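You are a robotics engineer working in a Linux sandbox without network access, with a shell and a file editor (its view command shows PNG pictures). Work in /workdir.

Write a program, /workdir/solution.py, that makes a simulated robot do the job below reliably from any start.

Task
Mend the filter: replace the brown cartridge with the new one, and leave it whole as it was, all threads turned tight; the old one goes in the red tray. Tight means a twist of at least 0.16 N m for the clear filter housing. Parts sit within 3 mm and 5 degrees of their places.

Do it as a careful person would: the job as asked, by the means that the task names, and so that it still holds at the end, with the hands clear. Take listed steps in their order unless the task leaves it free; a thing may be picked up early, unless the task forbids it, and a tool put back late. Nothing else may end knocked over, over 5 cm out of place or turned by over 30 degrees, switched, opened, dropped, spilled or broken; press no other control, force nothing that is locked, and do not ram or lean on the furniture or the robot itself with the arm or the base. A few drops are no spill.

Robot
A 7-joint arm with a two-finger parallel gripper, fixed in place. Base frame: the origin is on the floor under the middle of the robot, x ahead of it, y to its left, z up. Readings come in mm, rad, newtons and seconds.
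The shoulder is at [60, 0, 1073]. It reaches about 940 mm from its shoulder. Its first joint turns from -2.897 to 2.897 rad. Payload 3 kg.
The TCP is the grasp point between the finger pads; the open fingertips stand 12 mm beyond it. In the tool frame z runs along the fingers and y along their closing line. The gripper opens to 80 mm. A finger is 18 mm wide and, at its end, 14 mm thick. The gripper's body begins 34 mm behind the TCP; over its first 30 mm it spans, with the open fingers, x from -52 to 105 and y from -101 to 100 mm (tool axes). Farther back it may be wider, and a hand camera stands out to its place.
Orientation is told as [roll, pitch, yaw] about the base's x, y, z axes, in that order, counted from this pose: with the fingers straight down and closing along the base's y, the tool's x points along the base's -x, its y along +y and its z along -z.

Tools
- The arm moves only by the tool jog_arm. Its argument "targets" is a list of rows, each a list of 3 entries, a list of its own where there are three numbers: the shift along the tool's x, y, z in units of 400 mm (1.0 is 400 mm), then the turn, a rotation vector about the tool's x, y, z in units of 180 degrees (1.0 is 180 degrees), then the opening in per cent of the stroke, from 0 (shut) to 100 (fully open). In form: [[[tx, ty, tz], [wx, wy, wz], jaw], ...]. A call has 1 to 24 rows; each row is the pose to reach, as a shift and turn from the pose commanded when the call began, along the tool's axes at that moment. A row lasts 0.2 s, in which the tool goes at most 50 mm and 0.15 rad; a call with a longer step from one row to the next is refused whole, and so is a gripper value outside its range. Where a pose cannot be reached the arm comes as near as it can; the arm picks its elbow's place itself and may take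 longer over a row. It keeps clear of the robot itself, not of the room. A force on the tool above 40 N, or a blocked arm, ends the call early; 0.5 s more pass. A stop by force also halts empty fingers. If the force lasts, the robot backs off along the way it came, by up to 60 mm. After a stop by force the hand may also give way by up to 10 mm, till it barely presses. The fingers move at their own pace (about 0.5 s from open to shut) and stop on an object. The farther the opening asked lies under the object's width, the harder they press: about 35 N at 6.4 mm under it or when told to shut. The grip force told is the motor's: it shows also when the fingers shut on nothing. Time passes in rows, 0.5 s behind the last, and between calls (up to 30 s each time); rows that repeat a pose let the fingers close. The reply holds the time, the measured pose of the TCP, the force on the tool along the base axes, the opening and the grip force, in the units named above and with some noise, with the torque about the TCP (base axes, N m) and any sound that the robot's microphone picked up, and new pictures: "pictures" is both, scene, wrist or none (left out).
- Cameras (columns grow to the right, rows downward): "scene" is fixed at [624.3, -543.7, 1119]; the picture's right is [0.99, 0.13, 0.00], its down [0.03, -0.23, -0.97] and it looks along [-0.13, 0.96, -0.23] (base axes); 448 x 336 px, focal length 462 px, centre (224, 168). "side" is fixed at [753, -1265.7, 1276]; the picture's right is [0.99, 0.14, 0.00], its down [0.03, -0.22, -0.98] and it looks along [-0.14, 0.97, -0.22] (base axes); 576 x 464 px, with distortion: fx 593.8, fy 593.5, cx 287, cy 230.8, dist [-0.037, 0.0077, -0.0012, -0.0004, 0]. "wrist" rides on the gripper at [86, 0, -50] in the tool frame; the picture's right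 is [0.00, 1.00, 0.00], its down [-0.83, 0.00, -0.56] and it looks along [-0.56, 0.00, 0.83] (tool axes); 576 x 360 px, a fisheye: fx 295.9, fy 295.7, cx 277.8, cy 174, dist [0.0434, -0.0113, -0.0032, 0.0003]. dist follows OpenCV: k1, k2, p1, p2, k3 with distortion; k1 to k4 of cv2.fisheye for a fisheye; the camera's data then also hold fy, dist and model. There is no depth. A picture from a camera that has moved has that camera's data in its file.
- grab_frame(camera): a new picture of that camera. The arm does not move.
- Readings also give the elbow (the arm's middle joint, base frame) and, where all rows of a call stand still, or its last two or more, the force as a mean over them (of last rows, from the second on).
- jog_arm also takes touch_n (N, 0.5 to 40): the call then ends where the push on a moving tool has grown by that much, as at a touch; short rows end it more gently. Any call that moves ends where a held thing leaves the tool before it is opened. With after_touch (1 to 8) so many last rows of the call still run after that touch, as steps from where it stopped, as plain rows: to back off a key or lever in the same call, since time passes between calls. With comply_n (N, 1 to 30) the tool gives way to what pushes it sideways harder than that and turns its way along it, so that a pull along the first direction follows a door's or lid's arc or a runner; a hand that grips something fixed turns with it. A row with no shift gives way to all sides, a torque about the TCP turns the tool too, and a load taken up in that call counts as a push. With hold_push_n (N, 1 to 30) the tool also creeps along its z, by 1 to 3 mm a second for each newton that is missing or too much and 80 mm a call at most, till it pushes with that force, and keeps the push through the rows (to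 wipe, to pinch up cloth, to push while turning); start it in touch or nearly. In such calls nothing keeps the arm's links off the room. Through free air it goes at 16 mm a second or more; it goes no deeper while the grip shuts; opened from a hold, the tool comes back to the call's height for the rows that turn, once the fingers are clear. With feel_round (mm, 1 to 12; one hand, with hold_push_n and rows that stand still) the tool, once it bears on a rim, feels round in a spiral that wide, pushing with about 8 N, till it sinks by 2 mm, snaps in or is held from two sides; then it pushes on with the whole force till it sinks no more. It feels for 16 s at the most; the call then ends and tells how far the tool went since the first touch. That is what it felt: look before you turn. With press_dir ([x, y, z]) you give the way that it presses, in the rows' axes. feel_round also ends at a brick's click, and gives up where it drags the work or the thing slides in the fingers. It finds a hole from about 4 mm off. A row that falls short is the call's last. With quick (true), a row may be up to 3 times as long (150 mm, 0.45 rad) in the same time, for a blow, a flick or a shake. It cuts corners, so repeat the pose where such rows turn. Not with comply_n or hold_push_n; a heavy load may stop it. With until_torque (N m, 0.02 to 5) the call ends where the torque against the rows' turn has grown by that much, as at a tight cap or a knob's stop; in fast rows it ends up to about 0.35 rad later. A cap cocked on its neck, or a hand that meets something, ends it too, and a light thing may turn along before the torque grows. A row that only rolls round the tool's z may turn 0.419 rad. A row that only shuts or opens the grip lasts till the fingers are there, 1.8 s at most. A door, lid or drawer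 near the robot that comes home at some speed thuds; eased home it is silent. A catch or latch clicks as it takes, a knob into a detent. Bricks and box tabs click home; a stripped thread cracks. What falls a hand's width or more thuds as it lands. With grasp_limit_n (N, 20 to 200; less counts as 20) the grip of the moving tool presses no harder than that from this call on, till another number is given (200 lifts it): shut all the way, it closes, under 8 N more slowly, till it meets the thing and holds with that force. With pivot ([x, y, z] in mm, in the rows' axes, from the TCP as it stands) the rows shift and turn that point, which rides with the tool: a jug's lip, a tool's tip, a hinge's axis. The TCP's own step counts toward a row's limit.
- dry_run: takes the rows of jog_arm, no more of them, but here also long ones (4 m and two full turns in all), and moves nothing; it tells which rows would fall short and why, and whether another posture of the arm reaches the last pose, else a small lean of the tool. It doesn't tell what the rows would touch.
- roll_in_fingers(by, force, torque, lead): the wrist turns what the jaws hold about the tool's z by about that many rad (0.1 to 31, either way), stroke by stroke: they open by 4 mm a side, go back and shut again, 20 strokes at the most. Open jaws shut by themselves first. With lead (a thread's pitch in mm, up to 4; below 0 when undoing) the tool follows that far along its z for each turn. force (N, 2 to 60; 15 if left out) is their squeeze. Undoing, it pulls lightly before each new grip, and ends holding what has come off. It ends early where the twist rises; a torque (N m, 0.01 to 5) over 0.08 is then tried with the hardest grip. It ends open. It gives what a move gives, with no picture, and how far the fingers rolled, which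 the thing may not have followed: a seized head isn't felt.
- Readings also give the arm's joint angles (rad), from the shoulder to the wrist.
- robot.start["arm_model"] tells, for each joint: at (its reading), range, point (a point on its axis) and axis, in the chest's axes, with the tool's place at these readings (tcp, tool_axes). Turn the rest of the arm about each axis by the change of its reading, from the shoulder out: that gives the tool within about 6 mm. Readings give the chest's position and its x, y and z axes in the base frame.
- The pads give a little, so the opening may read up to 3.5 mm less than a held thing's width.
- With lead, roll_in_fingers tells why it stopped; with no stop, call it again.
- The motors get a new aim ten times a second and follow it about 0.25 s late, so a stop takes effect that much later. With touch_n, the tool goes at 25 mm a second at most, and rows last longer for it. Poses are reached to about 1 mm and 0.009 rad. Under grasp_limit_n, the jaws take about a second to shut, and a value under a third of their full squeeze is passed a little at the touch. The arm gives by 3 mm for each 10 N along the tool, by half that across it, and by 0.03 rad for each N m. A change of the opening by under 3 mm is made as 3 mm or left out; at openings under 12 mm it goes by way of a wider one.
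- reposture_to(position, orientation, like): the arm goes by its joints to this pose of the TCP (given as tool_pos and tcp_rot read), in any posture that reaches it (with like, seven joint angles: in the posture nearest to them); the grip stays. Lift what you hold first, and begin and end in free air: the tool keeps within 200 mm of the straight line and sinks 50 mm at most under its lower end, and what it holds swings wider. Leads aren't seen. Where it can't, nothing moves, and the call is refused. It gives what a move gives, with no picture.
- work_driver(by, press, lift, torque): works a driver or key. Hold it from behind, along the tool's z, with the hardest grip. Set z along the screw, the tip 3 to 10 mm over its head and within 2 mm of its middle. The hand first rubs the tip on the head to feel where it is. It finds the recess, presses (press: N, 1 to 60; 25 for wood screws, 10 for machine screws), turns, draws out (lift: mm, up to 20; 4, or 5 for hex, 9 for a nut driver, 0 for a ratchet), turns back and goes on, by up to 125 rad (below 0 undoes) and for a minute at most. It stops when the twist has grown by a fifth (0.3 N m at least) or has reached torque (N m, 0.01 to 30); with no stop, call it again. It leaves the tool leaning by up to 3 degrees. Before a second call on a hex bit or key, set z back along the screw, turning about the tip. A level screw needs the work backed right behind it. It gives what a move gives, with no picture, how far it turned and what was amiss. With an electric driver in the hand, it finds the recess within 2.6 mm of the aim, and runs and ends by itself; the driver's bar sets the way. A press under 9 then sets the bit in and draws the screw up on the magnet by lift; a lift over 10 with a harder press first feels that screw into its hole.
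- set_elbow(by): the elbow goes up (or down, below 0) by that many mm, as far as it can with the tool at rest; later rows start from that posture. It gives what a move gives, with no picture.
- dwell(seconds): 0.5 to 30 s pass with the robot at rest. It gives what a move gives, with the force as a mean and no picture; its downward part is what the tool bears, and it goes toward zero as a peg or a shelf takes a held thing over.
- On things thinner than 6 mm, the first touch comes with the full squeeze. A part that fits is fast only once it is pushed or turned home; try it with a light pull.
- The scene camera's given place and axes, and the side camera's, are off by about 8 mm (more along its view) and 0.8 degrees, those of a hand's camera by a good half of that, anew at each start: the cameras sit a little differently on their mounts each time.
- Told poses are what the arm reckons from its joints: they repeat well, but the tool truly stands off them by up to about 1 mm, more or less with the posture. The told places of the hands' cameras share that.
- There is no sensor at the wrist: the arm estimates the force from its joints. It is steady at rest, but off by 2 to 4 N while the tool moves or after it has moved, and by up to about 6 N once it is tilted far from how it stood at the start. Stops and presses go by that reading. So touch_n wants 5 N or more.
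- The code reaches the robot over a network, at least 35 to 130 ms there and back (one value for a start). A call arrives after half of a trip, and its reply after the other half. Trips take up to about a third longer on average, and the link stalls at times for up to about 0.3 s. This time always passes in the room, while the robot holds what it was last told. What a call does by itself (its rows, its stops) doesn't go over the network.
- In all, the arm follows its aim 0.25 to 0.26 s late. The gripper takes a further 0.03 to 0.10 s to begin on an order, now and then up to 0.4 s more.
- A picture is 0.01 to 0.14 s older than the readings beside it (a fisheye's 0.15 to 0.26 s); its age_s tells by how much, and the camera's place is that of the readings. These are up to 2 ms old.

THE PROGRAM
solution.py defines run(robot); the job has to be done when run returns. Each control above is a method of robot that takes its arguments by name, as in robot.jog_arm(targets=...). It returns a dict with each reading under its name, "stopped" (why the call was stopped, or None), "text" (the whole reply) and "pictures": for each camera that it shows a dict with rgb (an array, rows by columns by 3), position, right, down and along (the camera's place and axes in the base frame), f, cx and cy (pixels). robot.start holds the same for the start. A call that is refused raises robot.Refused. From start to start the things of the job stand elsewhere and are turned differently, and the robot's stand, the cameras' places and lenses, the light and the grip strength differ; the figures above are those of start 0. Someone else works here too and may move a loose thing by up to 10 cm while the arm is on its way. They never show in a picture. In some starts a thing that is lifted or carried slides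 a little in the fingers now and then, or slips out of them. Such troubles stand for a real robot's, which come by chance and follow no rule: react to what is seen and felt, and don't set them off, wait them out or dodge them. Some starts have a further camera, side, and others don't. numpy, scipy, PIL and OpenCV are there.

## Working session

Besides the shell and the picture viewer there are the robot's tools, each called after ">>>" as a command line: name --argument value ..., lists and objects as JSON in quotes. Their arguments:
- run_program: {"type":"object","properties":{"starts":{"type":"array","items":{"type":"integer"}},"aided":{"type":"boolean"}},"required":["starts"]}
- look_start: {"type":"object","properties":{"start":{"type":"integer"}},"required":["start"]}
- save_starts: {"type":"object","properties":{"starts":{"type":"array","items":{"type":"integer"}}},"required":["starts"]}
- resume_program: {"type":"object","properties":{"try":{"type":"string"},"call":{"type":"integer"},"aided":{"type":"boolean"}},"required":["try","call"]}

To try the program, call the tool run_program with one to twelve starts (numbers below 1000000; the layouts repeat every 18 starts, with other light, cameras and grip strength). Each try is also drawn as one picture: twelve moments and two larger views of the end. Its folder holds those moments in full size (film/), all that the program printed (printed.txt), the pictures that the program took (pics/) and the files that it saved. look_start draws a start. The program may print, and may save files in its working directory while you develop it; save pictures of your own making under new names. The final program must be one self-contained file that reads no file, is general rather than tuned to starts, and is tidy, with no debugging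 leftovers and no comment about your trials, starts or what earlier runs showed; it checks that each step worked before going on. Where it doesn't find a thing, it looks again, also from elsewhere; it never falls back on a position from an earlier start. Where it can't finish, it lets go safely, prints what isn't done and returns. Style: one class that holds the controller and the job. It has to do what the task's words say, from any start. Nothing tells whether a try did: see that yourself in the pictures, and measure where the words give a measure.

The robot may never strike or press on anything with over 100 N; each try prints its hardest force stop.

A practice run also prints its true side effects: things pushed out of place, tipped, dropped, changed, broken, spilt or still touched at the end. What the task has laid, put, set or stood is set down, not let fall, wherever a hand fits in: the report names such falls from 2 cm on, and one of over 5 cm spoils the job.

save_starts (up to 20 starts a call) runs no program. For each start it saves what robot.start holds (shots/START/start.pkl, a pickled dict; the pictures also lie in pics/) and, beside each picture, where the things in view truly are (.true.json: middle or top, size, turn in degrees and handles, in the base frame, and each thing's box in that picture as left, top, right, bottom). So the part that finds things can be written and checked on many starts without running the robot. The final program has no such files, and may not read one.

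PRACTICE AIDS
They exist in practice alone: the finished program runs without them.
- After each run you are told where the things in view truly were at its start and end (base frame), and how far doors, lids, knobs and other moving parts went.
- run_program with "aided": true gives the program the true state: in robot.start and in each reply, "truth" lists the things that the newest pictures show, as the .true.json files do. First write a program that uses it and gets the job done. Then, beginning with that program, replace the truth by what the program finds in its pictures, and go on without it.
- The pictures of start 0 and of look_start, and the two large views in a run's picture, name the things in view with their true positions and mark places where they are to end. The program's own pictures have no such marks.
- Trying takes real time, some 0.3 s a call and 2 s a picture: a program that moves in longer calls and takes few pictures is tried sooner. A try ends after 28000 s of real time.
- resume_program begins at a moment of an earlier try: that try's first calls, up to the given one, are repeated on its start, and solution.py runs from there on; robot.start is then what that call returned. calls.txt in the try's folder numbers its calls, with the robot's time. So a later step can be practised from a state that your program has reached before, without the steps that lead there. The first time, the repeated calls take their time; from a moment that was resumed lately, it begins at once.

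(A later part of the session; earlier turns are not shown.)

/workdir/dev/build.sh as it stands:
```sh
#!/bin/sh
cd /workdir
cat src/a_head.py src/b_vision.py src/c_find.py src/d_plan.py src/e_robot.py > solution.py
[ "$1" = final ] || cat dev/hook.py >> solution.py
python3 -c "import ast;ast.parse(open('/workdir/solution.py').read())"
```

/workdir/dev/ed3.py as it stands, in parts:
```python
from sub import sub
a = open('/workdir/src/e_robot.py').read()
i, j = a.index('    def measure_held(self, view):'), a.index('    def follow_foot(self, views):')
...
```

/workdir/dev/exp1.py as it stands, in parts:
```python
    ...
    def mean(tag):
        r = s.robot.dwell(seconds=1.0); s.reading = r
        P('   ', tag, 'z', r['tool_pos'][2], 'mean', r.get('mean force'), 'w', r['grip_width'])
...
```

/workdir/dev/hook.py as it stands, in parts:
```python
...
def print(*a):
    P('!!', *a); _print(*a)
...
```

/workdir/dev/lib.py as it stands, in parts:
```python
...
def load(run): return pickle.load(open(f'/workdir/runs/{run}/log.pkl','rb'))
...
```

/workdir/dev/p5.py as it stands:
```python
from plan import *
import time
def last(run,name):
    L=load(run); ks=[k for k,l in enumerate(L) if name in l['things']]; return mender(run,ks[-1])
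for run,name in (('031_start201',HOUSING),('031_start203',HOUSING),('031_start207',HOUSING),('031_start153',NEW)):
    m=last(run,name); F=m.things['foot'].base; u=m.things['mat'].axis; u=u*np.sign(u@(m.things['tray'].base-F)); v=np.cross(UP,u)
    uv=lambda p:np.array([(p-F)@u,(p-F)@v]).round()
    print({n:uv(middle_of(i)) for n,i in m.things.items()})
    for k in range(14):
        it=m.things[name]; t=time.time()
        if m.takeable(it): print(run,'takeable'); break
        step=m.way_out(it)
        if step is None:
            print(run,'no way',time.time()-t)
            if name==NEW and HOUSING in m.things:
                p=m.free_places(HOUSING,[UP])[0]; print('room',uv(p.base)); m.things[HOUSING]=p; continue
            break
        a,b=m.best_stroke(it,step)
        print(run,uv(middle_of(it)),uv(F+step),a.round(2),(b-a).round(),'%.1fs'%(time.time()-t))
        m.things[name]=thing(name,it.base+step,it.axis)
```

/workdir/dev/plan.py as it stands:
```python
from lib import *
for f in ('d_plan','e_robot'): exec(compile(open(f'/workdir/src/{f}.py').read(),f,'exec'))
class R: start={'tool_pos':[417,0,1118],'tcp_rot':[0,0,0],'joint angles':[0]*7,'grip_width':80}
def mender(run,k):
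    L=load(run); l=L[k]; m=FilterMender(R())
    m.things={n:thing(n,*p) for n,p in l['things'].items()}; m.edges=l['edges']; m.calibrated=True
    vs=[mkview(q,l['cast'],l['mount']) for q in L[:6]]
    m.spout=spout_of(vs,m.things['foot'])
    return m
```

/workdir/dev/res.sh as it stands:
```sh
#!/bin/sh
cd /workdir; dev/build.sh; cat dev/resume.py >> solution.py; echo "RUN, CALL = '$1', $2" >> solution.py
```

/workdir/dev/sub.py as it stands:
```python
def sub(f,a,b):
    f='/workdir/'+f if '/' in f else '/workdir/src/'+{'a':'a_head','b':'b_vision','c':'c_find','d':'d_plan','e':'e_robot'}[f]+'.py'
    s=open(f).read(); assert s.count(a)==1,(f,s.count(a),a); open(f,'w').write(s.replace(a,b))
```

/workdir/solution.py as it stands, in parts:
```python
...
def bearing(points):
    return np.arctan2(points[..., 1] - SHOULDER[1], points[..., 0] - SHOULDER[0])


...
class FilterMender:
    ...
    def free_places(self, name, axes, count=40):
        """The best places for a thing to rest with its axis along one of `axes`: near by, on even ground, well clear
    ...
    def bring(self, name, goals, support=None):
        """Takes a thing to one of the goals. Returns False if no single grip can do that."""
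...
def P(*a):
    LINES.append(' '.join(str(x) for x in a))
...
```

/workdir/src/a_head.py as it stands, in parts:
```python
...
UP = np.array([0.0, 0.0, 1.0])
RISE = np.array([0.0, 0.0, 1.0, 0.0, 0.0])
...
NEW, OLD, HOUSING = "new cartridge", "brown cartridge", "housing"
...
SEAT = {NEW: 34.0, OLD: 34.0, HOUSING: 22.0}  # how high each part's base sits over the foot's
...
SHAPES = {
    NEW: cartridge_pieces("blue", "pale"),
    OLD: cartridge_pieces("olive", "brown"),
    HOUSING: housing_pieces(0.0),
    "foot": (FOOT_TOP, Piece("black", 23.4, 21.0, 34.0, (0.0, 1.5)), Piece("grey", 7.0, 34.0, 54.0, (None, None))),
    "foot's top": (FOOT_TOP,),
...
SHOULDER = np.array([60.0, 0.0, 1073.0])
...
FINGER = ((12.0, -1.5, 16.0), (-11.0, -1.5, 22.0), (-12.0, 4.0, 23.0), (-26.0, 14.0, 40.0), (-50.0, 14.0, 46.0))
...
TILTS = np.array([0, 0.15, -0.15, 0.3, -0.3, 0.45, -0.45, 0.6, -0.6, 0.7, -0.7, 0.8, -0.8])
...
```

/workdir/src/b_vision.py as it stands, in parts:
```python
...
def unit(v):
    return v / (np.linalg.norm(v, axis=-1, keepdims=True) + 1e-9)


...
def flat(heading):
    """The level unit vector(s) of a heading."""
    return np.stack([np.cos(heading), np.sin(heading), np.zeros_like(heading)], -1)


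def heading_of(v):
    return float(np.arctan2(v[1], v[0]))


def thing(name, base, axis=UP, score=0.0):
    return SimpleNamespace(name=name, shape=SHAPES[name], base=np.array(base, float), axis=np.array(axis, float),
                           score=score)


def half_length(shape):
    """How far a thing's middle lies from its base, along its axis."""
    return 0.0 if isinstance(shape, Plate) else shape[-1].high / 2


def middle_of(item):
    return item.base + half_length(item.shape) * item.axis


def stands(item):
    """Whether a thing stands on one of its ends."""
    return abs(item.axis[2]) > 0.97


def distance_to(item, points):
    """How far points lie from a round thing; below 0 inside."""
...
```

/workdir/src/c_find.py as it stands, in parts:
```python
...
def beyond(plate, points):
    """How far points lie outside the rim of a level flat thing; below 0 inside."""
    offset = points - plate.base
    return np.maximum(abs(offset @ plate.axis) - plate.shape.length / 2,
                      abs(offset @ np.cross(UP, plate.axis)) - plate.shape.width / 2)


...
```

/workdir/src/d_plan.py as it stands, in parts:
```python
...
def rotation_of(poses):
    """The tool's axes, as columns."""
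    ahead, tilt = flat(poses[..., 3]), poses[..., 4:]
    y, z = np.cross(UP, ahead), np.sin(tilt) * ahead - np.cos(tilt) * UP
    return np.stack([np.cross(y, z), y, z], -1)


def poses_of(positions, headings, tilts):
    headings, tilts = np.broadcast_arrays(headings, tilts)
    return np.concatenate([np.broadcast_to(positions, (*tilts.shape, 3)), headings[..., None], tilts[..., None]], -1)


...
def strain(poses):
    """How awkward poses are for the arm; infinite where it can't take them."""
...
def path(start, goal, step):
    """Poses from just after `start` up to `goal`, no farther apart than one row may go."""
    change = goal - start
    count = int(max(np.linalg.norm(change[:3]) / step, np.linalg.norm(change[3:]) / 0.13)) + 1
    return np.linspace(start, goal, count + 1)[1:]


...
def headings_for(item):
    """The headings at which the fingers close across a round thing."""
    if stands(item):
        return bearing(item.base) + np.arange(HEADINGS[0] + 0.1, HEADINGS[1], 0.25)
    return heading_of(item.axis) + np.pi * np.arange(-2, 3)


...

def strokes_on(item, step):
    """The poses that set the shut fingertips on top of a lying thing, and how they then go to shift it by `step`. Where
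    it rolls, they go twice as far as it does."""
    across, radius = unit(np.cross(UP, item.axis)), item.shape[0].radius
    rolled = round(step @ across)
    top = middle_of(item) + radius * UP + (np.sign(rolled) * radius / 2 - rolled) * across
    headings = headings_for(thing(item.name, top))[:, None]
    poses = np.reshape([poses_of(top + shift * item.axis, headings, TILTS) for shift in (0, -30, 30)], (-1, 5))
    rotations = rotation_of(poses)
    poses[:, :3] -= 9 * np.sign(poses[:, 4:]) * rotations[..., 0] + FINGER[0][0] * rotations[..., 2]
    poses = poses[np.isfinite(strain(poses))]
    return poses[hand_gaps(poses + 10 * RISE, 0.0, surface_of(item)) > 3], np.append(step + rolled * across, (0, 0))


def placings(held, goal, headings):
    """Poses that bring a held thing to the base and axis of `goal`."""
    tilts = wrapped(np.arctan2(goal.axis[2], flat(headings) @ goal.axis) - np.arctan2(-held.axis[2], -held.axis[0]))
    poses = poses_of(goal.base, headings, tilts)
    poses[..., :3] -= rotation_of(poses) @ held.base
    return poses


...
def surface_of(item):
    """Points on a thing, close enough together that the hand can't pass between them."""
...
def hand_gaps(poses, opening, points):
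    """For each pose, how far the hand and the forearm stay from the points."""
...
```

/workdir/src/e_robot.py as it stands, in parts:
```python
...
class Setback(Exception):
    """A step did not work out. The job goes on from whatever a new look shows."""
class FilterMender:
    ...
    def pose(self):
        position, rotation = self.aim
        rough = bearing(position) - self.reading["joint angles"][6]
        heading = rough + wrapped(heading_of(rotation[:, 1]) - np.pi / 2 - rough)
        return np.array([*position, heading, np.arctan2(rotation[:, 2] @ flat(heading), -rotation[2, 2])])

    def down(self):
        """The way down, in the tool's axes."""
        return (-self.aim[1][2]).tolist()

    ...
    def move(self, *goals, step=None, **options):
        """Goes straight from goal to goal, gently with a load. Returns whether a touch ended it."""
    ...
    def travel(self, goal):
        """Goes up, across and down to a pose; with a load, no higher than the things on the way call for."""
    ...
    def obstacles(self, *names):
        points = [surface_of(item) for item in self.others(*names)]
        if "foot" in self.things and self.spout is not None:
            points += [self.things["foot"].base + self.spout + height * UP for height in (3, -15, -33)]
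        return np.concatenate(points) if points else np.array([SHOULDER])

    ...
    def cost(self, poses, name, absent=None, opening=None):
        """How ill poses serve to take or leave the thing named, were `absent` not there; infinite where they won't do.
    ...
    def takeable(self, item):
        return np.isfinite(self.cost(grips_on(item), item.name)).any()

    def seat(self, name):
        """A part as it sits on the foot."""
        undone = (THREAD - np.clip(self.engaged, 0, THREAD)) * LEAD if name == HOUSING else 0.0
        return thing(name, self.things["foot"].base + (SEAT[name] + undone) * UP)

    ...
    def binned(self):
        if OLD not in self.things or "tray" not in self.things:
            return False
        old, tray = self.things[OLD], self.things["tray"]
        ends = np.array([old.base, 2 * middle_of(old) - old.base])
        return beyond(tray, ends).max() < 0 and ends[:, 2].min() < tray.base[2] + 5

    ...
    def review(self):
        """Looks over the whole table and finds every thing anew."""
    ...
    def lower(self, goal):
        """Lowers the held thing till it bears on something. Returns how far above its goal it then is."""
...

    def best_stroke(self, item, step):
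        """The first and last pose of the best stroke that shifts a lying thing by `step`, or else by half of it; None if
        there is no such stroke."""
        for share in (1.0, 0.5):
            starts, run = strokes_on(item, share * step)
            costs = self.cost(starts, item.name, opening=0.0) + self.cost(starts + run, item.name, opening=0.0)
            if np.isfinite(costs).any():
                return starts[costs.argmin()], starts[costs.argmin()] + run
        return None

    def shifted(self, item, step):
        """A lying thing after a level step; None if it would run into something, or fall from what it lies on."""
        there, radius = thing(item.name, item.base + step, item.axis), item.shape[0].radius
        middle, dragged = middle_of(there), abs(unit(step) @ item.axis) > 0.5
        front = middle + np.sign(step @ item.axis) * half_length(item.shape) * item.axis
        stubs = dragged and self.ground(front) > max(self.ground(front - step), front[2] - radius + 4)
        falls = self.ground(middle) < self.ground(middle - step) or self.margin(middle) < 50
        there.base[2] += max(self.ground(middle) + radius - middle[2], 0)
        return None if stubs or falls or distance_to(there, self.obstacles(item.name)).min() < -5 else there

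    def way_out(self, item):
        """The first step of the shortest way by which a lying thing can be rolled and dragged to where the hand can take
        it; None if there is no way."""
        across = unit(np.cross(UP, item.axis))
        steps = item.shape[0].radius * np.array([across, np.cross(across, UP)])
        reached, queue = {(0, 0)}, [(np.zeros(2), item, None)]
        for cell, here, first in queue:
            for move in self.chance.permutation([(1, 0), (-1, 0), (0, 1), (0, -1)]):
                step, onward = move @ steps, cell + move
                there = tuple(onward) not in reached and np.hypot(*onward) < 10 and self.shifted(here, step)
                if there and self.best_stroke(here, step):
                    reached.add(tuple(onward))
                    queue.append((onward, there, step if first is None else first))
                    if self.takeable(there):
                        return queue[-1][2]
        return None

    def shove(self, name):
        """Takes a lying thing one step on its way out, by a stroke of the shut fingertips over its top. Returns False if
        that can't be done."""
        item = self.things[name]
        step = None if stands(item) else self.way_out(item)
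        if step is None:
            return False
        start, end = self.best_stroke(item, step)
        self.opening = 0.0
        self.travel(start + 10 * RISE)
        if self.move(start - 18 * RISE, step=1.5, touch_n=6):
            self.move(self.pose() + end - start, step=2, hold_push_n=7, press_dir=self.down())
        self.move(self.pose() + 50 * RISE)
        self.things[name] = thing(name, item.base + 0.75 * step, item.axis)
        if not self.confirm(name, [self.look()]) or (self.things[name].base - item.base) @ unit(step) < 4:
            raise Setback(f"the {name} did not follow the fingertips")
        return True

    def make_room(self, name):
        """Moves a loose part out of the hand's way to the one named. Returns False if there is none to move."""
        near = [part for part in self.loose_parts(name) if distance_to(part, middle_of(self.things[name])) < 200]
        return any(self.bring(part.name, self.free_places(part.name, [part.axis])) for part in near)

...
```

View /workdir/dev/m.png

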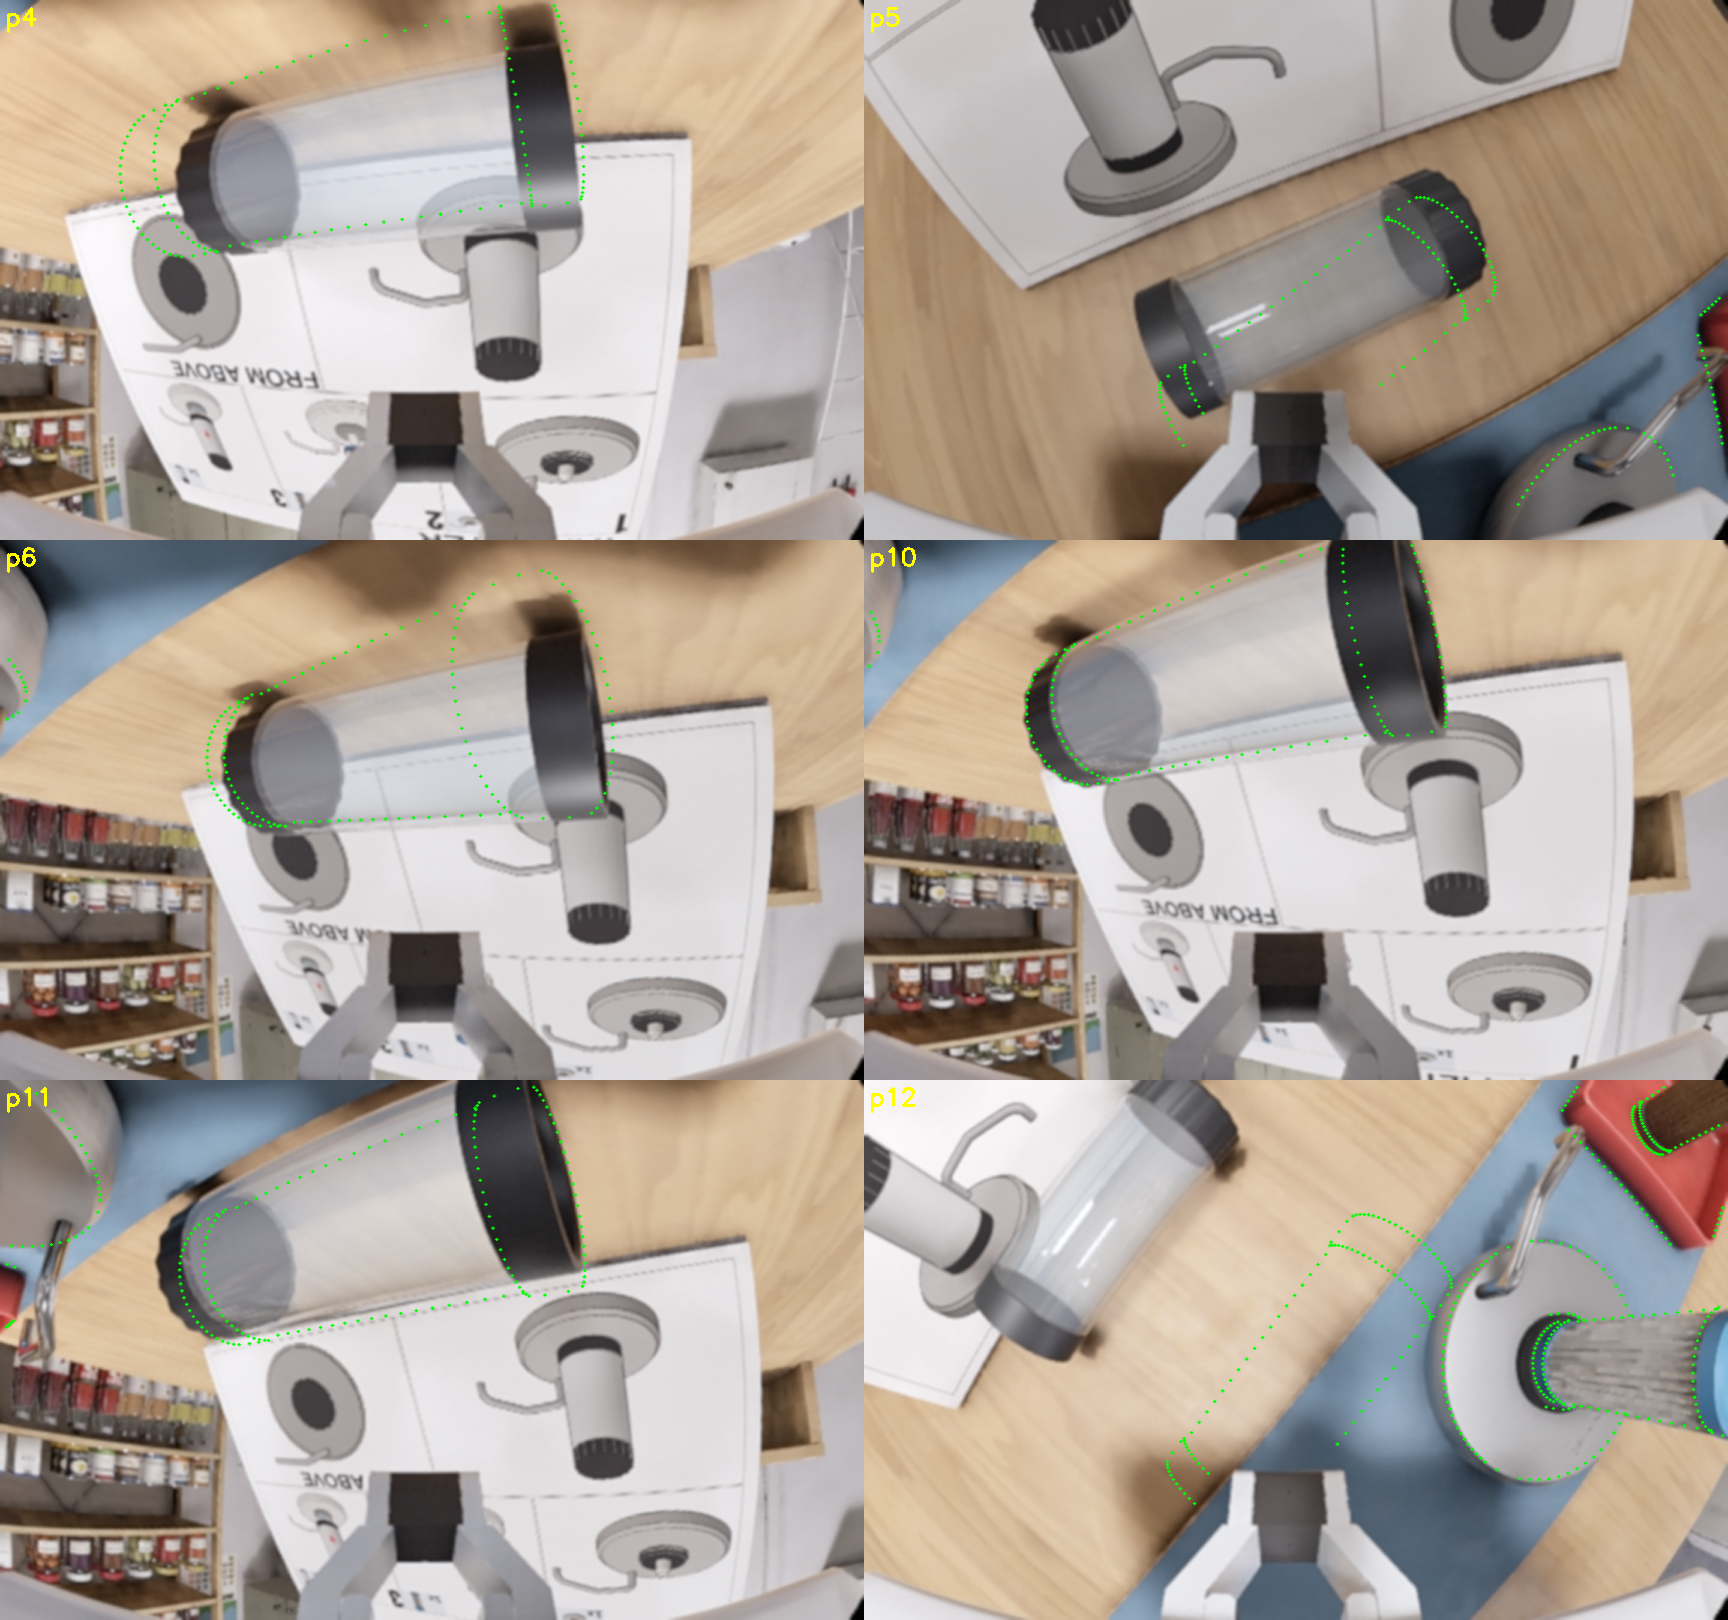

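```bash
cd /workdir/dev && nproc && cat > lay.py <<'EOF'
from plan import *
import re
best={}
for d in sorted(glob.glob('/workdir/runs/02[3-9]_start*')+glob.glob('/workdir/runs/031_start*')):
    s=int(d.split('start')[1])
    if os.path.exists(d+'/log.pkl'): best[s%18]=os.path.basename(d)
out={}
for k in sorted(best):
    L=load(best[k]); i=[j for j,l in enumerate(L) if 'tray' in l['things'] and 'leaflet' in l['things']]
    if not i: print(k,'none'); continue
    m=mender(best[k],i[0]); F=m.things['foot'].base; u=m.things['mat'].axis; u=u*np.sign(u@(m.things['tray'].base-F)); v=np.cross(UP,u)
    S=surface_of(m.things['leaflet']); B=S[S[:,2]<S[:,2].min()+1]; bu,bv=(B-F)@u,(B-F)@v
    r=lambda a,b:np.linalg.norm((F+a*u+b*v-SHOULDER)[:2])
    print(k,best[k],'leaflet u %.0f..%.0f v %.0f..%.0f'%(bu.min(),bu.max(),bv[bu.argmin()],bv[bu.argmax()]),'shoulder u %.0f'%((SHOULDER-F)@u),'r foot %.0f edge %.0f %.0f leaflet %.0f'%(r(0,0),r(-100,111),r(-200,111),r(-150,bv.mean()-14)))
    out[k]=dict(things={n:(i.base,i.axis) for n,i in m.things.items()},edges=m.edges,spout=m.spout,u=u,v=v,lv=bv.mean())
pickle.dump(out,open('layouts.pkl','wb'))
EOF
python3 lay.py
```

```text
2
0 026_start126 leaflet u -332..88 v 218..211 shoulder u -82 r foot 602 edge 708 718 leaflet 800
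1 026_start127 leaflet u -295..123 v 183..222 shoulder u -132 r foot 759 edge 859 861 leaflet 936
2 031_start200 leaflet u -339..80 v 208..180 shoulder u -32 r foot 699 edge 812 827 leaflet 886
3 031_start201 leaflet u -227..193 v 240..252 shoulder u -82 r foot 702 edge 808 817 leaflet 932
4 031_start202 leaflet u -324..90 v 191..264 shoulder u 17 r foot 599 edge 720 742 leaflet 830
5 031_start203 leaflet u -209..210 v 118..130 shoulder u -33 r foot 649 edge 763 778 leaflet 767
6 031_start204 leaflet u -269..141 v 205..117 shoulder u 68 r foot 650 edge 776 803 leaflet 823
7 031_start205 leaflet u -267..144 v 156..244 shoulder u 18 r foot 599 edge 719 742 leaflet 802
8 031_start206 leaflet u -291..127 v 196..155 shoulder u -32 r foot 749 edge 862 876 leaflet 918
9 031_start207 leaflet u -242..176 v 217..261 shoulder u 18 r foot 648 edge 768 789 leaflet 889
10 031_start208 leaflet u -305..115 v 188..198 shoulder u 65 r foot 650 edge 776 803 leaflet 853
11 025_start119 leaflet u -260..152 v 281..197 shoulder u 68 r foot 700 edge 825 851 leaflet 947
12 025_start120 leaflet u -228..189 v 128..184 shoulder u 19 r foot 747 edge 866 885 leaflet 904
13 031_start139 leaflet u -242..178 v 204..193 shoulder u -84 r foot 753 edge 859 867 leaflet 935
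14 029_start140 leaflet u -269..150 v 160..186 shoulder u -76 r foot 634 edge 741 751 leaflet 792
15 026_start123 leaflet u -215..205 v 184..194 shoulder u -80 r foot 605 edge 711 721 leaflet 778
16 026_start124 leaflet u -336..74 v 266..175 shoulder u -32 r foot 598 edge 711 727 leaflet 812
17 026_start17 leaflet u -208..194 v 191..313 shoulder u -31 r foot 748 edge 861 874 leaflet 992
```

```bash
cd /workdir/dev && cat > ed4.py <<'EOF'
from sub import sub
s=open('/workdir/src/d_plan.py').read()
a=s.index('def strokes_on'); b=s.index('def placings')
s=s[:a]+'''def strokes_on(item, step):
    """The poses that set the shut fingertips on top of a lying thing, and how they then go to shift it by `step`. Where
    it rolls, they start behind its crest, go about twice as far as it does and end lower."""
    across = unit(np.cross(UP, item.axis))
    rolled = (step @ across) * across
    top = middle_of(item) + item.shape[0].radius * UP - 0.34 * rolled
    headings = headings_for(thing(item.name, top))[:, None]
    poses = np.reshape([poses_of(top + shift * item.axis, headings, TILTS) for shift in (0, -25, 25)], (-1, 5))
    rotations = rotation_of(poses)
    poses[:, :3] -= 9 * np.sign(poses[:, 4:]) * rotations[..., 0] + FINGER[0][0] * rotations[..., 2]
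    poses = poses[np.isfinite(strain(poses))]
    run = np.append(step + 0.9 * rolled - 0.25 * np.linalg.norm(rolled) * UP, (0, 0))
    return poses[hand_gaps(poses + 10 * RISE, 0.0, surface_of(item)) > 3], run


'''+s[b:]
open('/workdir/src/d_plan.py','w').write(s)
s=open('/workdir/src/e_robot.py').read()
a=s.index('    def best_stroke'); b=s.index('    def shifted')
s=s[:a]+'''    def best_stroke(self, item, step):
        """The longest part of `step` by which one stroke can shift a lying thing without leaving it half way up the
        mat's edge, with that stroke's first pose and run; None if there is no such stroke."""
        for part in np.outer((1.0, 0.75, 0.5, 0.25), step):
            outside = beyond(self.things["mat"], middle_of(item) + part)
            if abs(unit(step) @ item.axis) > 0.5 or not -8 < outside < 0.8 * item.shape[0].radius:
                starts, run = strokes_on(item, part)
                costs = self.cost(starts, item.name, opening=0.0) + self.cost(starts + run, item.name, opening=0.0)
                if np.isfinite(costs).any():
                    return part, starts[costs.argmin()], run
        return None

'''+s[b:]
a=s.index('    def shove'); b=s.index('    def make_room')
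s=s[:a]+'''    def shove(self, name):
        """Takes a lying thing one step on its way out, by a stroke of the shut fingertips over its top. Returns False if
        that can't be done."""
        item = self.things[name]
        step = None if stands(item) else self.way_out(item)
        if step is None:
            return False
        step, start, run = self.best_stroke(item, step)
        self.opening = 0.0
        self.travel(start + 10 * RISE)
        if self.move(start - 18 * RISE, step=1.5, touch_n=6):
            for _ in range(4):
                self.move(self.pose() + (run - run[2] * RISE) / 4, step=1.5, hold_push_n=7, press_dir=self.down())
            self.move(self.pose() + 6 * RISE, step=0.6)
        self.move(self.pose() + 40 * RISE)
        self.things[name] = thing(name, item.base + step, item.axis)
        self.review()
        if (middle_of(self.things.get(name, item)) - middle_of(item)) @ unit(step) < 4:
            raise Setback(f"the {name} did not follow the fingertips")
        return True

'''+s[b:]
s=s.replace("steps = item.shape[0].radius * np.array([across, np.cross(across, UP)])","steps = 1.8 * item.shape[0].radius * np.array([across, np.cross(across, UP)])").replace("np.hypot(*onward) < 10 and","np.hypot(*onward) < 7 and")
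open('/workdir/src/e_robot.py','w').write(s)
EOF
python3 ed4.py; sed -i 's/a,b=m.best_stroke(it,step)/step,a,b=m.best_stroke(it,step); b=a+b/' p5.py; python3 p5.py; cd ..; dev/res.sh 031_start201 127
```

```text
{'mat': array([1., 7.]), 'foot': array([0., 0.]), 'brown cartridge': array([201.,   6.]), 'leaflet': array([-20., 343.]), 'tray': array([201.,   5.]), 'new cartridge': array([-0.,  0.]), 'housing': array([-93., 194.])}
031_start201 [-93. 194.] [  1. -26.] [667.53 659.9  802.03   0.8    0.8 ] [-34. -36.  -7.   0.   0.] 0.3s
031_start201 [-92. 168.] [-52.  -1.] [644.52 635.58 802.19   0.8    0.7 ] [-38.  36.   0.   0.   0.] 1.7s
031_start201 [-145.  166.] [  1. -39.] [635.05 664.93 802.38   0.61   0.6 ] [-51. -54. -10.   0.   0.] 1.6s
031_start201 [-144.  127.] [  1. -52.] [611.26 639.59 802.38   0.36   0.6 ] [-68. -72. -13.   0.   0.] 0.5s
031_start201 takeable
{'mat': array([0., 5.]), 'foot': array([0., 0.]), 'brown cartridge': array([200.,   2.]), 'leaflet': array([ -2., 220.]), 'tray': array([200.,   3.]), 'new cartridge': array([-0., -0.]), 'housing': array([-38.,  99.])}
031_start203 [-38.  99.] [-52.  -6.] [565.88 548.39 807.73   0.54   0.  ] [-41.  33.   0.   0.   0.] 1.1s
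031_start203 [-90.  93.] [-52.  -6.] [544.57 565.38 806.17   0.86   0.  ] [-41.  33.   0.   0.   0.] 0.5s
031_start203 takeable
{'mat': array([0., 6.]), 'foot': array([0., 0.]), 'brown cartridge': array([201.,   4.]), 'leaflet': array([-43., 335.]), 'tray': array([200.,   4.]), 'new cartridge': array([-0.,  1.]), 'housing': array([-188.,  174.])}
031_start207 [-188.  174.] [  5. -52.] [525.92 724.64 803.72   0.78   0.6 ] [-63. -77. -13.   0.   0.] 0.1s
031_start207 takeable
{'mat': array([0., 5.]), 'foot': array([0., 0.]), 'brown cartridge': array([202.,   6.]), 'housing': array([-168.,   48.]), 'leaflet': array([-38., 335.]), 'tray': array([200.,   4.]), 'new cartridge': array([-90., 181.])}
031_start153 takeable
```

>>> resume_program --try "031_start201" --call 127 --aided true

```text
start 201: the program ran to its end; ended at 888 s after 350 calls; force stops 0; side effects: none; picture: runs/035_start201/film.png
truly, at the start (base frame, mm): new cartridge middle [504.0, 514.0, 789.0], turned 59.0 degrees; clear filter housing middle [612.0, 435.0, 830.0], turned -45.0 degrees; brown cartridge middle [612.0, 435.0, 823.0], turned -45.0 degrees; red tray top [757.0, 297.0, 742.0], turned -45.0 degrees; filter foot middle [624.0, 429.0, 771.0], turned -45.0 degrees
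truly, at the end (base frame, mm): new cartridge middle [611.0, 435.0, 823.0], turned 57.0 degrees; clear filter housing middle [611.0, 435.0, 830.0], turned 84.0 degrees; brown cartridge middle [756.0, 297.0, 793.0], turned -45.0 degrees; red tray top [756.0, 297.0, 742.0], turned -45.0 degrees; filter foot middle [623.0, 429.0, 771.0], turned -47.0 degrees; blue filter mat middle [615.0, 438.0, 734.0], turned -45.0 degrees
Setback: the housing did not follow the fingertips.
Setback: the housing slipped out of the fingers.
The filter is mended.
END t=888 calls=350 pics=52 cpu=46
```

```bash
cd /workdir && grep -E "^(>|!!)|note.*housing|hold_push|touch_n': 6" runs/035_start201/trace.txt | grep -v "fit_part\|stand_up\|> review" | sed -E "s/'press_dir[^}]*//; s/ Tz.*//" | cut -c1-170 | head -90
```

```text
> locate housing cpu 1
   note True p2 housing [673.55 637.   760.14] [-0.72  0.69 -0.09] 0.81 true [676.0, 636.0, 759.0] tilt 90 yaw 51.0
> tell_ends housing cpu 8
   note True p3 housing [674.52 634.12 761.77] [-0.74  0.67 -0.05] 0.91 true [676.0, 636.0, 759.0] tilt 90 yaw 51.0
> shove housing cpu 9
  #17 t262.7 n20 {'touch_n': 6} [663.2, 660.8, 801.1] [0.0, -0.8, 0.552] F [-0.9, 1.4, 0.8]
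  #18 t266.0 n14 {'hold_push_n': 7, } [650.6, 647.8, 801.7] [0.004, -0.806, 0.551] F [0.3, 3.0, 7.7]
  #19 t269.4 n14 {'hold_push_n': 7, } [638.4, 632.4, 802.0] [0.004, -0.805, 0.55] F [-0.5, 2.3, 6.1]
  #20 t272.8 n14 {'hold_push_n': 7, } [626.0, 618.0, 800.3] [-0.003, -0.806, 0.555] F [-1.5, 0.4, 6.0]
  #21 t276.1 n14 {'hold_push_n': 7, } [614.0, 603.2, 795.7] [-0.005, -0.804, 0.555] F [-0.9, -1.6, 5.2]
   note True p6 housing [645.88 603.26 758.64] [ 0.76 -0.65  0.02] 0.79 true [647.0, 602.0, 759.0] tilt 90 yaw -128.0
> shove housing cpu 11
  #36 t304.3 n20 {'touch_n': 6} [631.5, 627.3, 802.3] [0.002, -0.698, 0.298] F [-0.8, 1.6, 1.2]
  #37 t306.9 n10 {'hold_push_n': 7, } [623.9, 617.0, 802.0] [0.003, -0.7, 0.297] F [-1.1, 2.3, 5.9]
  #38 t309.4 n10 {'hold_push_n': 7, } [616.1, 608.1, 803.2] [0.005, -0.702, 0.295] F [-0.1, 2.5, 6.8]
  #39 t312.0 n10 {'hold_push_n': 7, } [608.0, 598.2, 802.2] [-0.002, -0.705, 0.3] F [0.8, 3.0, 5.4]
  #40 t314.5 n10 {'hold_push_n': 7, } [601.4, 589.2, 803.7] [0.003, -0.709, 0.293] F [2.9, 3.0, 7.7]
   note False p9 housing [631.52 586.84 759.55] [ 0.88 -0.48  0.02] 0.10 true [682.0, 645.0, 759.0] tilt 90 yaw 50.0
> locate housing cpu 12
   note True p9 housing [679.49 645.39 760.28] [-0.71  0.7  -0.09] 0.79 true [682.0, 645.0, 759.0] tilt 90 yaw 50.0
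!! Setback: the housing did not follow the fingertips.
   note True p12 housing [679.65 645.39 760.24] [-0.7   0.71 -0.1 ] 0.74 true [682.0, 645.0, 759.0] tilt 90 yaw 50.0
> tell_ends housing cpu 20
   note True p13 housing [680.4  642.42 761.54] [-0.73  0.68 -0.05] 0.88 true [682.0, 645.0, 759.0] tilt 90 yaw 50.0
> shove housing cpu 21
  #70 t371.2 n20 {'touch_n': 6} [664.5, 662.1, 802.1] [-0.005, 0.806, -2.487] F [-0.9, 0.9, 1.2]
  #71 t373.0 n6 {'hold_push_n': 7, } [660.9, 658.0, 801.9] [0.003, 0.808, -2.48] F [-1.0, 1.7, 7.2]
  #72 t374.7 n6 {'hold_push_n': 7, } [656.7, 652.6, 801.7] [0.003, 0.808, -2.482] F [-0.9, 1.4, 7.5]
  #73 t376.5 n6 {'hold_push_n': 7, } [652.3, 647.7, 800.9] [0.003, 0.807, -2.482] F [-1.1, 0.8, 6.5]
  #74 t378.2 n6 {'hold_push_n': 7, } [648.3, 642.8, 799.1] [-0.003, 0.799, -2.489] F [-1.4, -0.6, 6.4]
   note True p16 housing [675.28 640.69 758.42] [ 0.76 -0.65 -0.01] 0.71 true [676.0, 640.0, 759.0] tilt 90 yaw 50.0
> shove housing cpu 23
  #91 t413.7 n20 {'touch_n': 6} [660.8, 662.3, 800.4] [0.004, 0.801, -2.477] F [-0.4, 1.3, 0.4]
  #92 t416.2 n10 {'hold_push_n': 7, } [652.8, 653.6, 801.7] [-0.005, 0.811, -2.482] F [-0.1, 1.5, 6.7]
  #93 t418.8 n10 {'hold_push_n': 7, } [645.1, 643.1, 801.3] [0.004, 0.805, -2.475] F [0.1, 0.9, 7.8]
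  #94 t421.4 n10 {'hold_push_n': 7, } [636.9, 633.9, 801.6] [0.002, 0.805, -2.477] F [0.9, 0.5, 8.1]
  #95 t423.9 n10 {'hold_push_n': 7, } [628.6, 624.8, 801.9] [-0.005, 0.805, -2.48] F [0.7, 2.8, 7.1]
   note True p19 housing [645.82 605.76 758.03] [ 0.76 -0.65  0.01] 0.80 true [646.0, 604.0, 759.0] tilt 90 yaw -129.0
> shove housing cpu 24
  #111 t454.8 n20 {'touch_n': 6} [633.6, 630.0, 802.0] [-0.002, -0.6, 0.304] F [-0.4, 1.8, 1.2]
  #112 t457.4 n10 {'hold_push_n': 7, } [625.6, 620.5, 802.5] [-0.002, -0.602, 0.303] F [-1.0, 2.3, 6.9]
  #113 t459.9 n10 {'hold_push_n': 7, } [617.7, 611.1, 802.4] [0.002, -0.604, 0.302] F [-0.7, 1.2, 6.2]
  #114 t462.5 n10 {'hold_push_n': 7, } [610.0, 601.4, 802.7] [0.005, -0.604, 0.3] F [-1.3, 0.3, 6.8]
  #115 t465.1 n10 {'hold_push_n': 7, } [601.7, 592.0, 801.8] [0.003, -0.602, 0.3] F [-0.3, 0.8, 7.2]
   note True p22 housing [639.78 598.43 759.01] [ 0.76 -0.65  0.  ] 0.81 true [641.0, 597.0, 759.0] tilt 90 yaw -130.0
> shove housing cpu 27
  #130 t494.0 n20 {'touch_n': 6} [625.2, 619.7, 802.3] [0.005, -0.602, 0.296] F [-1.2, 1.3, 1.0]
  #131 t495.7 n6 {'hold_push_n': 7, } [620.6, 615.1, 802.6] [-0.002, -0.606, 0.302] F [-0.5, 1.4, 7.2]
  #132 t497.5 n6 {'hold_push_n': 7, } [616.6, 609.9, 802.9] [-0.004, -0.604, 0.302] F [-0.2, 0.6, 7.2]
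  #133 t499.3 n6 {'hold_push_n': 7, } [612.0, 604.4, 802.6] [0.007, -0.607, 0.297] F [-1.8, 0.5, 7.9]
  #134 t501.0 n6 {'hold_push_n': 7, } [609.0, 600.6, 802.4] [0.0, -0.609, 0.3] F [-0.2, 1.5, 6.7]
   note True p25 housing [630.68 589.19 758.36] [ 0.76 -0.65  0.01] 0.84 true [632.0, 588.0, 759.0] tilt 90 yaw -130.0
> shove housing cpu 29
  #150 t533.8 n20 {'touch_n': 6} [634.0, 590.7, 802.1] [0.003, 0.454, -2.981] F [-1.1, 1.7, 0.6]
  #151 t536.4 n10 {'hold_push_n': 7, } [626.0, 597.6, 802.0] [-0.007, 0.457, -2.986] F [1.9, -0.3, 6.2]
  #152 t538.9 n10 {'hold_push_n': 7, } [616.0, 606.0, 802.1] [0.002, 0.454, -2.984] F [1.5, -0.4, 6.0]
  #153 t541.5 n10 {'hold_push_n': 7, } [605.9, 615.2, 802.0] [0.004, 0.454, -2.984] F [2.2, -1.7, 7.2]
  #154 t544.0 n10 {'hold_push_n': 7, } [597.1, 623.5, 802.2] [-0.007, 0.459, -2.989] F [1.4, -1.8, 7.5]
   note True p28 housing [595.18 621.01 757.93] [ 0.77 -0.64  0.01] 0.83 true [596.0, 620.0, 759.0] tilt 90 yaw -129.0
> shove housing cpu 31
  #170 t574.3 n20 {'touch_n': 6} [590.5, 652.9, 797.7] [-0.002, -0.449, 0.613] F [-0.7, -0.2, 1.3]
  #171 t578.4 n18 {'hold_push_n': 7, } [574.8, 634.8, 805.2] [0.005, -0.457, 0.611] F [1.3, 3.5, 8.1]
  #172 t582.6 n18 {'hold_push_n': 7, } [558.1, 615.9, 809.3] [0.007, -0.454, 0.611] F [-1.2, 2.5, 5.9]
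  #173 t586.8 n18 {'hold_push_n': 7, } [540.9, 596.8, 805.7] [-0.002, -0.456, 0.611] F [-1.2, 1.5, 5.6]
  #174 t590.9 n18 {'hold_push_n': 7, } [524.9, 577.0, 799.2] [-0.003, -0.457, 0.612] F [-1.6, 1.4, 5.9]
   note True p31 housing [560.55 577.75 765.7 ] [ 0.77 -0.64  0.02] 0.80 true [562.0, 576.0, 767.0] tilt 90 yaw -131.0
> approach housing cpu 33
   note True p32 housing [560.41 577.15 770.09] [ 0.77 -0.63  0.01] 0.93 true [562.0, 576.0, 767.0] tilt 90 yaw -131.0
> carry cpu 33
  #201 t639.7 n22 {'touch_n': 6} [478.2, 566.7, 775.8] [-0.003, 0.002, 0.149] F [0.7, 1.8, 0.4]
   note True p34 housing [485.42 569.02 770.2 ] [-0.99 -0.15  0.01] 0.91 true [486.0, 568.0, 767.0] tilt 90 yaw 97.0
> approach housing cpu 34
   note True p35 housing [484.93 569.06 769.53] [-0.99 -0.14  0.03] 0.88 true [486.0, 568.0, 767.0] tilt 90 yaw 97.0
> carry cpu 35
!! Setback: the housing slipped out of the fingers.
> locate housing cpu 35
   note True p38 housing [445.33 575.59 767.32] [-0.92  0.4  -0.04] 0.86 true [447.0, 575.0, 767.0] tilt 90 yaw 66.0
> tell_ends housing cpu 43
   note True p39 housing [448.56 572.8  770.01] [-0.92  0.39 -0.03] 0.92 true [447.0, 575.0, 767.0] tilt 90 yaw 66.0
> approach housing cpu 43
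   note True p40 housing [444.83 575.63 768.84] [-0.93  0.38 -0.02] 0.87 true [447.0, 575.0, 767.0] tilt 90 yaw 66.0
> carry cpu 43
  #243 t724.8 n22 {'touch_n': 6} [484.1, 566.2, 867.7] [0.002, -0.888, 1.674] F [1.0, 2.0, -0.5]
   note True p42 housing [485.3  573.51 807.77] [0. 0. 1.] 0.76 true [485.0, 572.0, 808.0] tilt 0 yaw 87.0
> approach housing cpu 44
   note True p43 housing [484.23 572.35 807.8 ] [0. 0. 1.] 0.77 true [485.0, 572.0, 808.0] tilt 0 yaw 87.0
   note True p44 housing [483.96 572.26 807.74] [0. 0. 1.] 0.91 true [485.0, 572.0, 808.0] tilt 0 yaw 87.0
> carry foot cpu 45
  #265 t762.7 n22 {'touch_n': 6} [610.6, 434.5, 895.5] [0.002, -0.001, 0.916] F [-0.4, -0.3, -0.9]
   note True p46 housing [609.76 435.44 839.27] [0. 0. 1.] 0.79 true [611.0, 435.0, 839.0] tilt 0 yaw 86.0
```

```bash
cd /workdir/dev && cat > ed4.py <<'EOF'
from sub import sub
sub('b','''def stands(item):''','''def ends_of(item):
    return np.array([item.base, 2 * middle_of(item) - item.base])


def stands(item):''')
sub('e','''        old, tray = self.things[OLD], self.things["tray"]
        ends = np.array([old.base, 2 * middle_of(old) - old.base])
''','''        ends, tray = ends_of(self.things[OLD]), self.things["tray"]
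''')
sub('e','''        for part in np.outer((1.0, 0.75, 0.5, 0.25), step):
            outside = beyond(self.things["mat"], middle_of(item) + part)
            if abs(unit(step) @ item.axis) > 0.5 or not -8 < outside < 0.8 * item.shape[0].radius:
''','''        for part in np.outer((1.0, 1.2, 0.8, 0.6, 0.4, 0.25), step):
            outside = beyond(self.things["mat"], ends_of(item) + part)
            perched = (outside > -5) & (outside < 0.8 * item.shape[0].radius + 1)
            if abs(unit(step) @ item.axis) > 0.5 or not perched.any():
''')
sub('e','''The longest part of `step` by which one stroke can shift a lying thing without leaving it half way up the
        mat's edge, with that stroke's first pose and run; None if there is no such stroke.''','''As much of `step` as one stroke can shift a lying thing by, without leaving an end of it half way up the mat's
        edge, with that stroke's first pose and run; None if there is no such stroke.''')
EOF
python3 ed4.py; python3 p5.py | grep -v "^{"; cat > mc2.py <<'EOF'
# which parts lying behind the mat can be got back? (planning only)
from plan import *
LAY=pickle.load(open('layouts.pkl','rb')); rng=np.random.default_rng(1)
tot=np.zeros(3,int)
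for k,l in LAY.items():
    line=[]
    for j in range(8):
        name=(HOUSING,NEW)[j%2]
        m=FilterMender(R()); m.things={n:thing(n,*p) for n,p in l['things'].items() if n not in SEAT}; m.edges=l['edges']; m.spout=l['spout']
        if name==HOUSING: m.things[NEW]=m.seat(NEW)
        F=m.things['foot'].base; r=SHAPES[name][0].radius; h=half_length(SHAPES[name])
        for _ in range(500):
            ax=flat(heading_of(l['u'])+rng.normal()*0.2); p=F+l['u']*rng.uniform(-240,-30)+l['v']*rng.uniform(100,l['lv']+10); p[2]=730+r
            it=thing(name,p-h*ax,ax); lf=m.things['leaflet']; n=unit(np.cross(UP,lf.axis)); n*=np.sign(n@l['v'])
            if distance_to(it,m.obstacles(name)).min()>0 and ((ends_of(it)-lf.base)@n).max()<-97-r/2 and beyond(m.things['mat'],ends_of(it)).min()>0.6*r: break
        m.things[name]=it; res='X'
        for n_ in range(12):
            it=m.things[name]
            if m.takeable(it): res=str(n_); break
            st=m.way_out(it)
            if st is None: break
            st=m.best_stroke(it,st)[0]; m.things[name]=m.shifted(it,st) or thing(name,it.base+st,it.axis)
        rr=np.linalg.norm((p-SHOULDER)[:2])
        line.append('%s%3.0f:%s'%(name[0],rr,res+('' if res!='X' else str(n_)))); tot[0 if res=='0' else 2 if res=='X' else 1]+=1
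    print(k,' '.join(line),flush=True)
print(tot)
EOF
time python3 mc2.py
```

```text
031_start201 [-93. 194.] [  1. -21.] [666.09 658.86 802.03   3.8   -0.8 ] [-27. -29.  -5.   0.   0.] 0.2s
031_start201 [-93. 173.] [-52.  -1.] [648.11 639.37 802.19   0.8    0.7 ] [-38.  36.   0.   0.   0.] 1.3s
031_start201 [-145.  172.] [  1. -52.] [640.4  671.19 802.37   3.61  -0.7 ] [-68. -72. -13.   0.   0.] 0.4s
031_start201 [-143.  119.] [  1. -52.] [588.99 653.05 801.94   0.86   0.45] [-68. -72. -13.   0.   0.] 0.2s
031_start201 takeable
031_start203 [-38.  99.] [-52.  -6.] [565.88 548.39 807.73   0.54   0.  ] [-41.  33.   0.   0.   0.] 1.0s
031_start203 [-90.  93.] [-52.  -6.] [544.57 565.38 806.17   0.86   0.  ] [-41.  33.   0.   0.   0.] 0.5s
031_start203 takeable
031_start207 [-188.  174.] [  4. -42.] [523.67 721.89 803.72   0.78   0.6 ] [-50. -61. -10.   0.   0.] 0.2s
031_start207 [-184.  132.] [  6. -62.] [503.69 696.12 803.45   0.53   0.45] [-76. -92. -16.   0.   0.] 0.6s
031_start207 takeable
031_start153 takeable
0 h716:0 n755:0 h768:1 n764:1 h734:0 n758:0 h786:1 n755:0
1 h903:5 n881:11 h913:X0 n925:X0 h872:4 n883:3 h894:4 n896:X0
2 h841:2 n846:2 h857:2 n848:2 h844:2 n870:3 h830:2 n820:1
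3 h846:4 n921:X0 h837:4 n879:3 h917:X0 n857:3 h843:3 n832:1
4 h783:0 n786:0 h759:0 n801:1 h765:0 n750:0 h786:0 n722:0
5 h766:X0 n757:3 h757:X0 n756:3 h772:X0 n769:1 h794:X1 n760:2
6 h782:2 n825:1 h781:2 n811:2 h825:1 n846:3 h802:1 n847:1
7 h771:3 n758:1 h744:0 n776:2 h759:1 n749:2 h766:0 n739:0
8 h906:X0 n912:X0 h901:X0 n878:5 h862:4 n891:6 h890:4 n860:2
9 h866:2 n816:0 h865:1 n788:0 h871:3 n813:1 h793:0 n862:2
10 h781:0 n825:5 h809:2 n839:2 h812:2 n866:3 h823:1 n797:1
11 h834:4 n946:X0 h854:3 n850:3 h932:X0 n941:X0 h922:X0 n899:2
12 h882:4 n871:4 h861:4 n885:3 h862:3 n856:3 h868:3 n884:5
13 h878:2 n918:X0 h893:X0 n911:X0 h884:X1 n908:X0 h900:X0 n935:X0
14 h777:2 n764:1 h765:1 n769:2 h766:2 n782:1 h778:3 n776:3
15 h739:0 n721:0 h752:0 n742:2 h753:1 n726:0 h742:0 n751:1
16 h801:0 n786:0 h760:0 n730:0 h779:1 n720:0 h737:0 n752:1
17 h918:X0 n930:X0 h906:X0 n928:X0 h937:X0 n881:2 h937:X0 n960:X0
[30 84 30]
real	1m52.314s
user	1m47.391s
sys	0m3.308s
```

```bash
cd /workdir && cat > dev/gully.py <<'EOF'


# ======== dev: lay a part down and roll it off the back of the mat
class Gully(Dev):
    done = False
    def fit_part(s, name):
        rng = np.random.default_rng(int(np.asarray(s.robot.start['pictures']['wrist']['rgb']).sum()))
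        if s.done or name != (NEW if rng.random() < SHARE else HOUSING):
            return super().fit_part(name)
        F = s.things['foot'].base; u = s.things['mat'].axis; u = u * np.sign(u @ (s.things['tray'].base - F)); v = np.cross(UP, u)
        r, h = SHAPES[name][0].radius, half_length(SHAPES[name]); yaw = rng.normal() * 0.1
        if stands(s.things[name]) or abs(s.things[name].axis @ u) < 0.9:
            goals = [thing(name, F + a * u + b * v + r * UP - h * ax, ax, (60 - b) / 40 + rng.random()) for a in (-150, -170, -190, -210) for b in (60, 40, 20, 0, -20) for ax in flat(heading_of(u) + yaw + np.array([0, np.pi]))]
            goals = [g for g in goals if distance_to(g, s.obstacles(name)).min() > 15]
            if not s.bring(name, goals):
                if not s.bring(name, s.free_places(name, flat(bearing(F) + np.array([-0.8, 0, 0.8])))): print('CANNOT LAY'); s.done = True
                return
        s.done = True
        for _ in range(6):
            item = s.things[name]; ac = unit(np.cross(UP, item.axis)); step = ac * np.sign(ac @ v) * min(1.8 * r, max(-beyond(s.things['mat'], middle_of(item)) + 8, 10) if (middle_of(item) - F) @ v > 20 else 99)
            starts, run = strokes_on(item, step); c = s.cost(starts, name, opening=0.) + s.cost(starts + run, name, opening=0.)
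            start = starts[c.argmin()]; s.opening = 0.; s.travel(start + 10 * RISE); s.move(start - 18 * RISE, step=1.5, touch_n=6)
            for _ in range(2): s.move(s.pose() + (run - run[2] * RISE) / 2, step=2.5, hold_push_n=7, press_dir=s.down())
            s.move(s.pose() + 40 * RISE); s.things[name] = thing(name, item.base + step, item.axis); s.review()
            if name not in s.things or beyond(s.things['mat'], middle_of(s.things[name])) > 0: break
        if name in s.things: print('GULLY', name, ((middle_of(s.things[name]) - F) @ np.array([u, v]).T).round(), 'r %.0f' % np.linalg.norm((middle_of(s.things[name]) - SHOULDER)[:2]))
        P('!! GULLY done')
Dev = Gully
EOF
dev/build.sh; cat dev/gully.py >> solution.py; echo "SHARE = 0.6" >> solution.py
```

```text
(no output)
```

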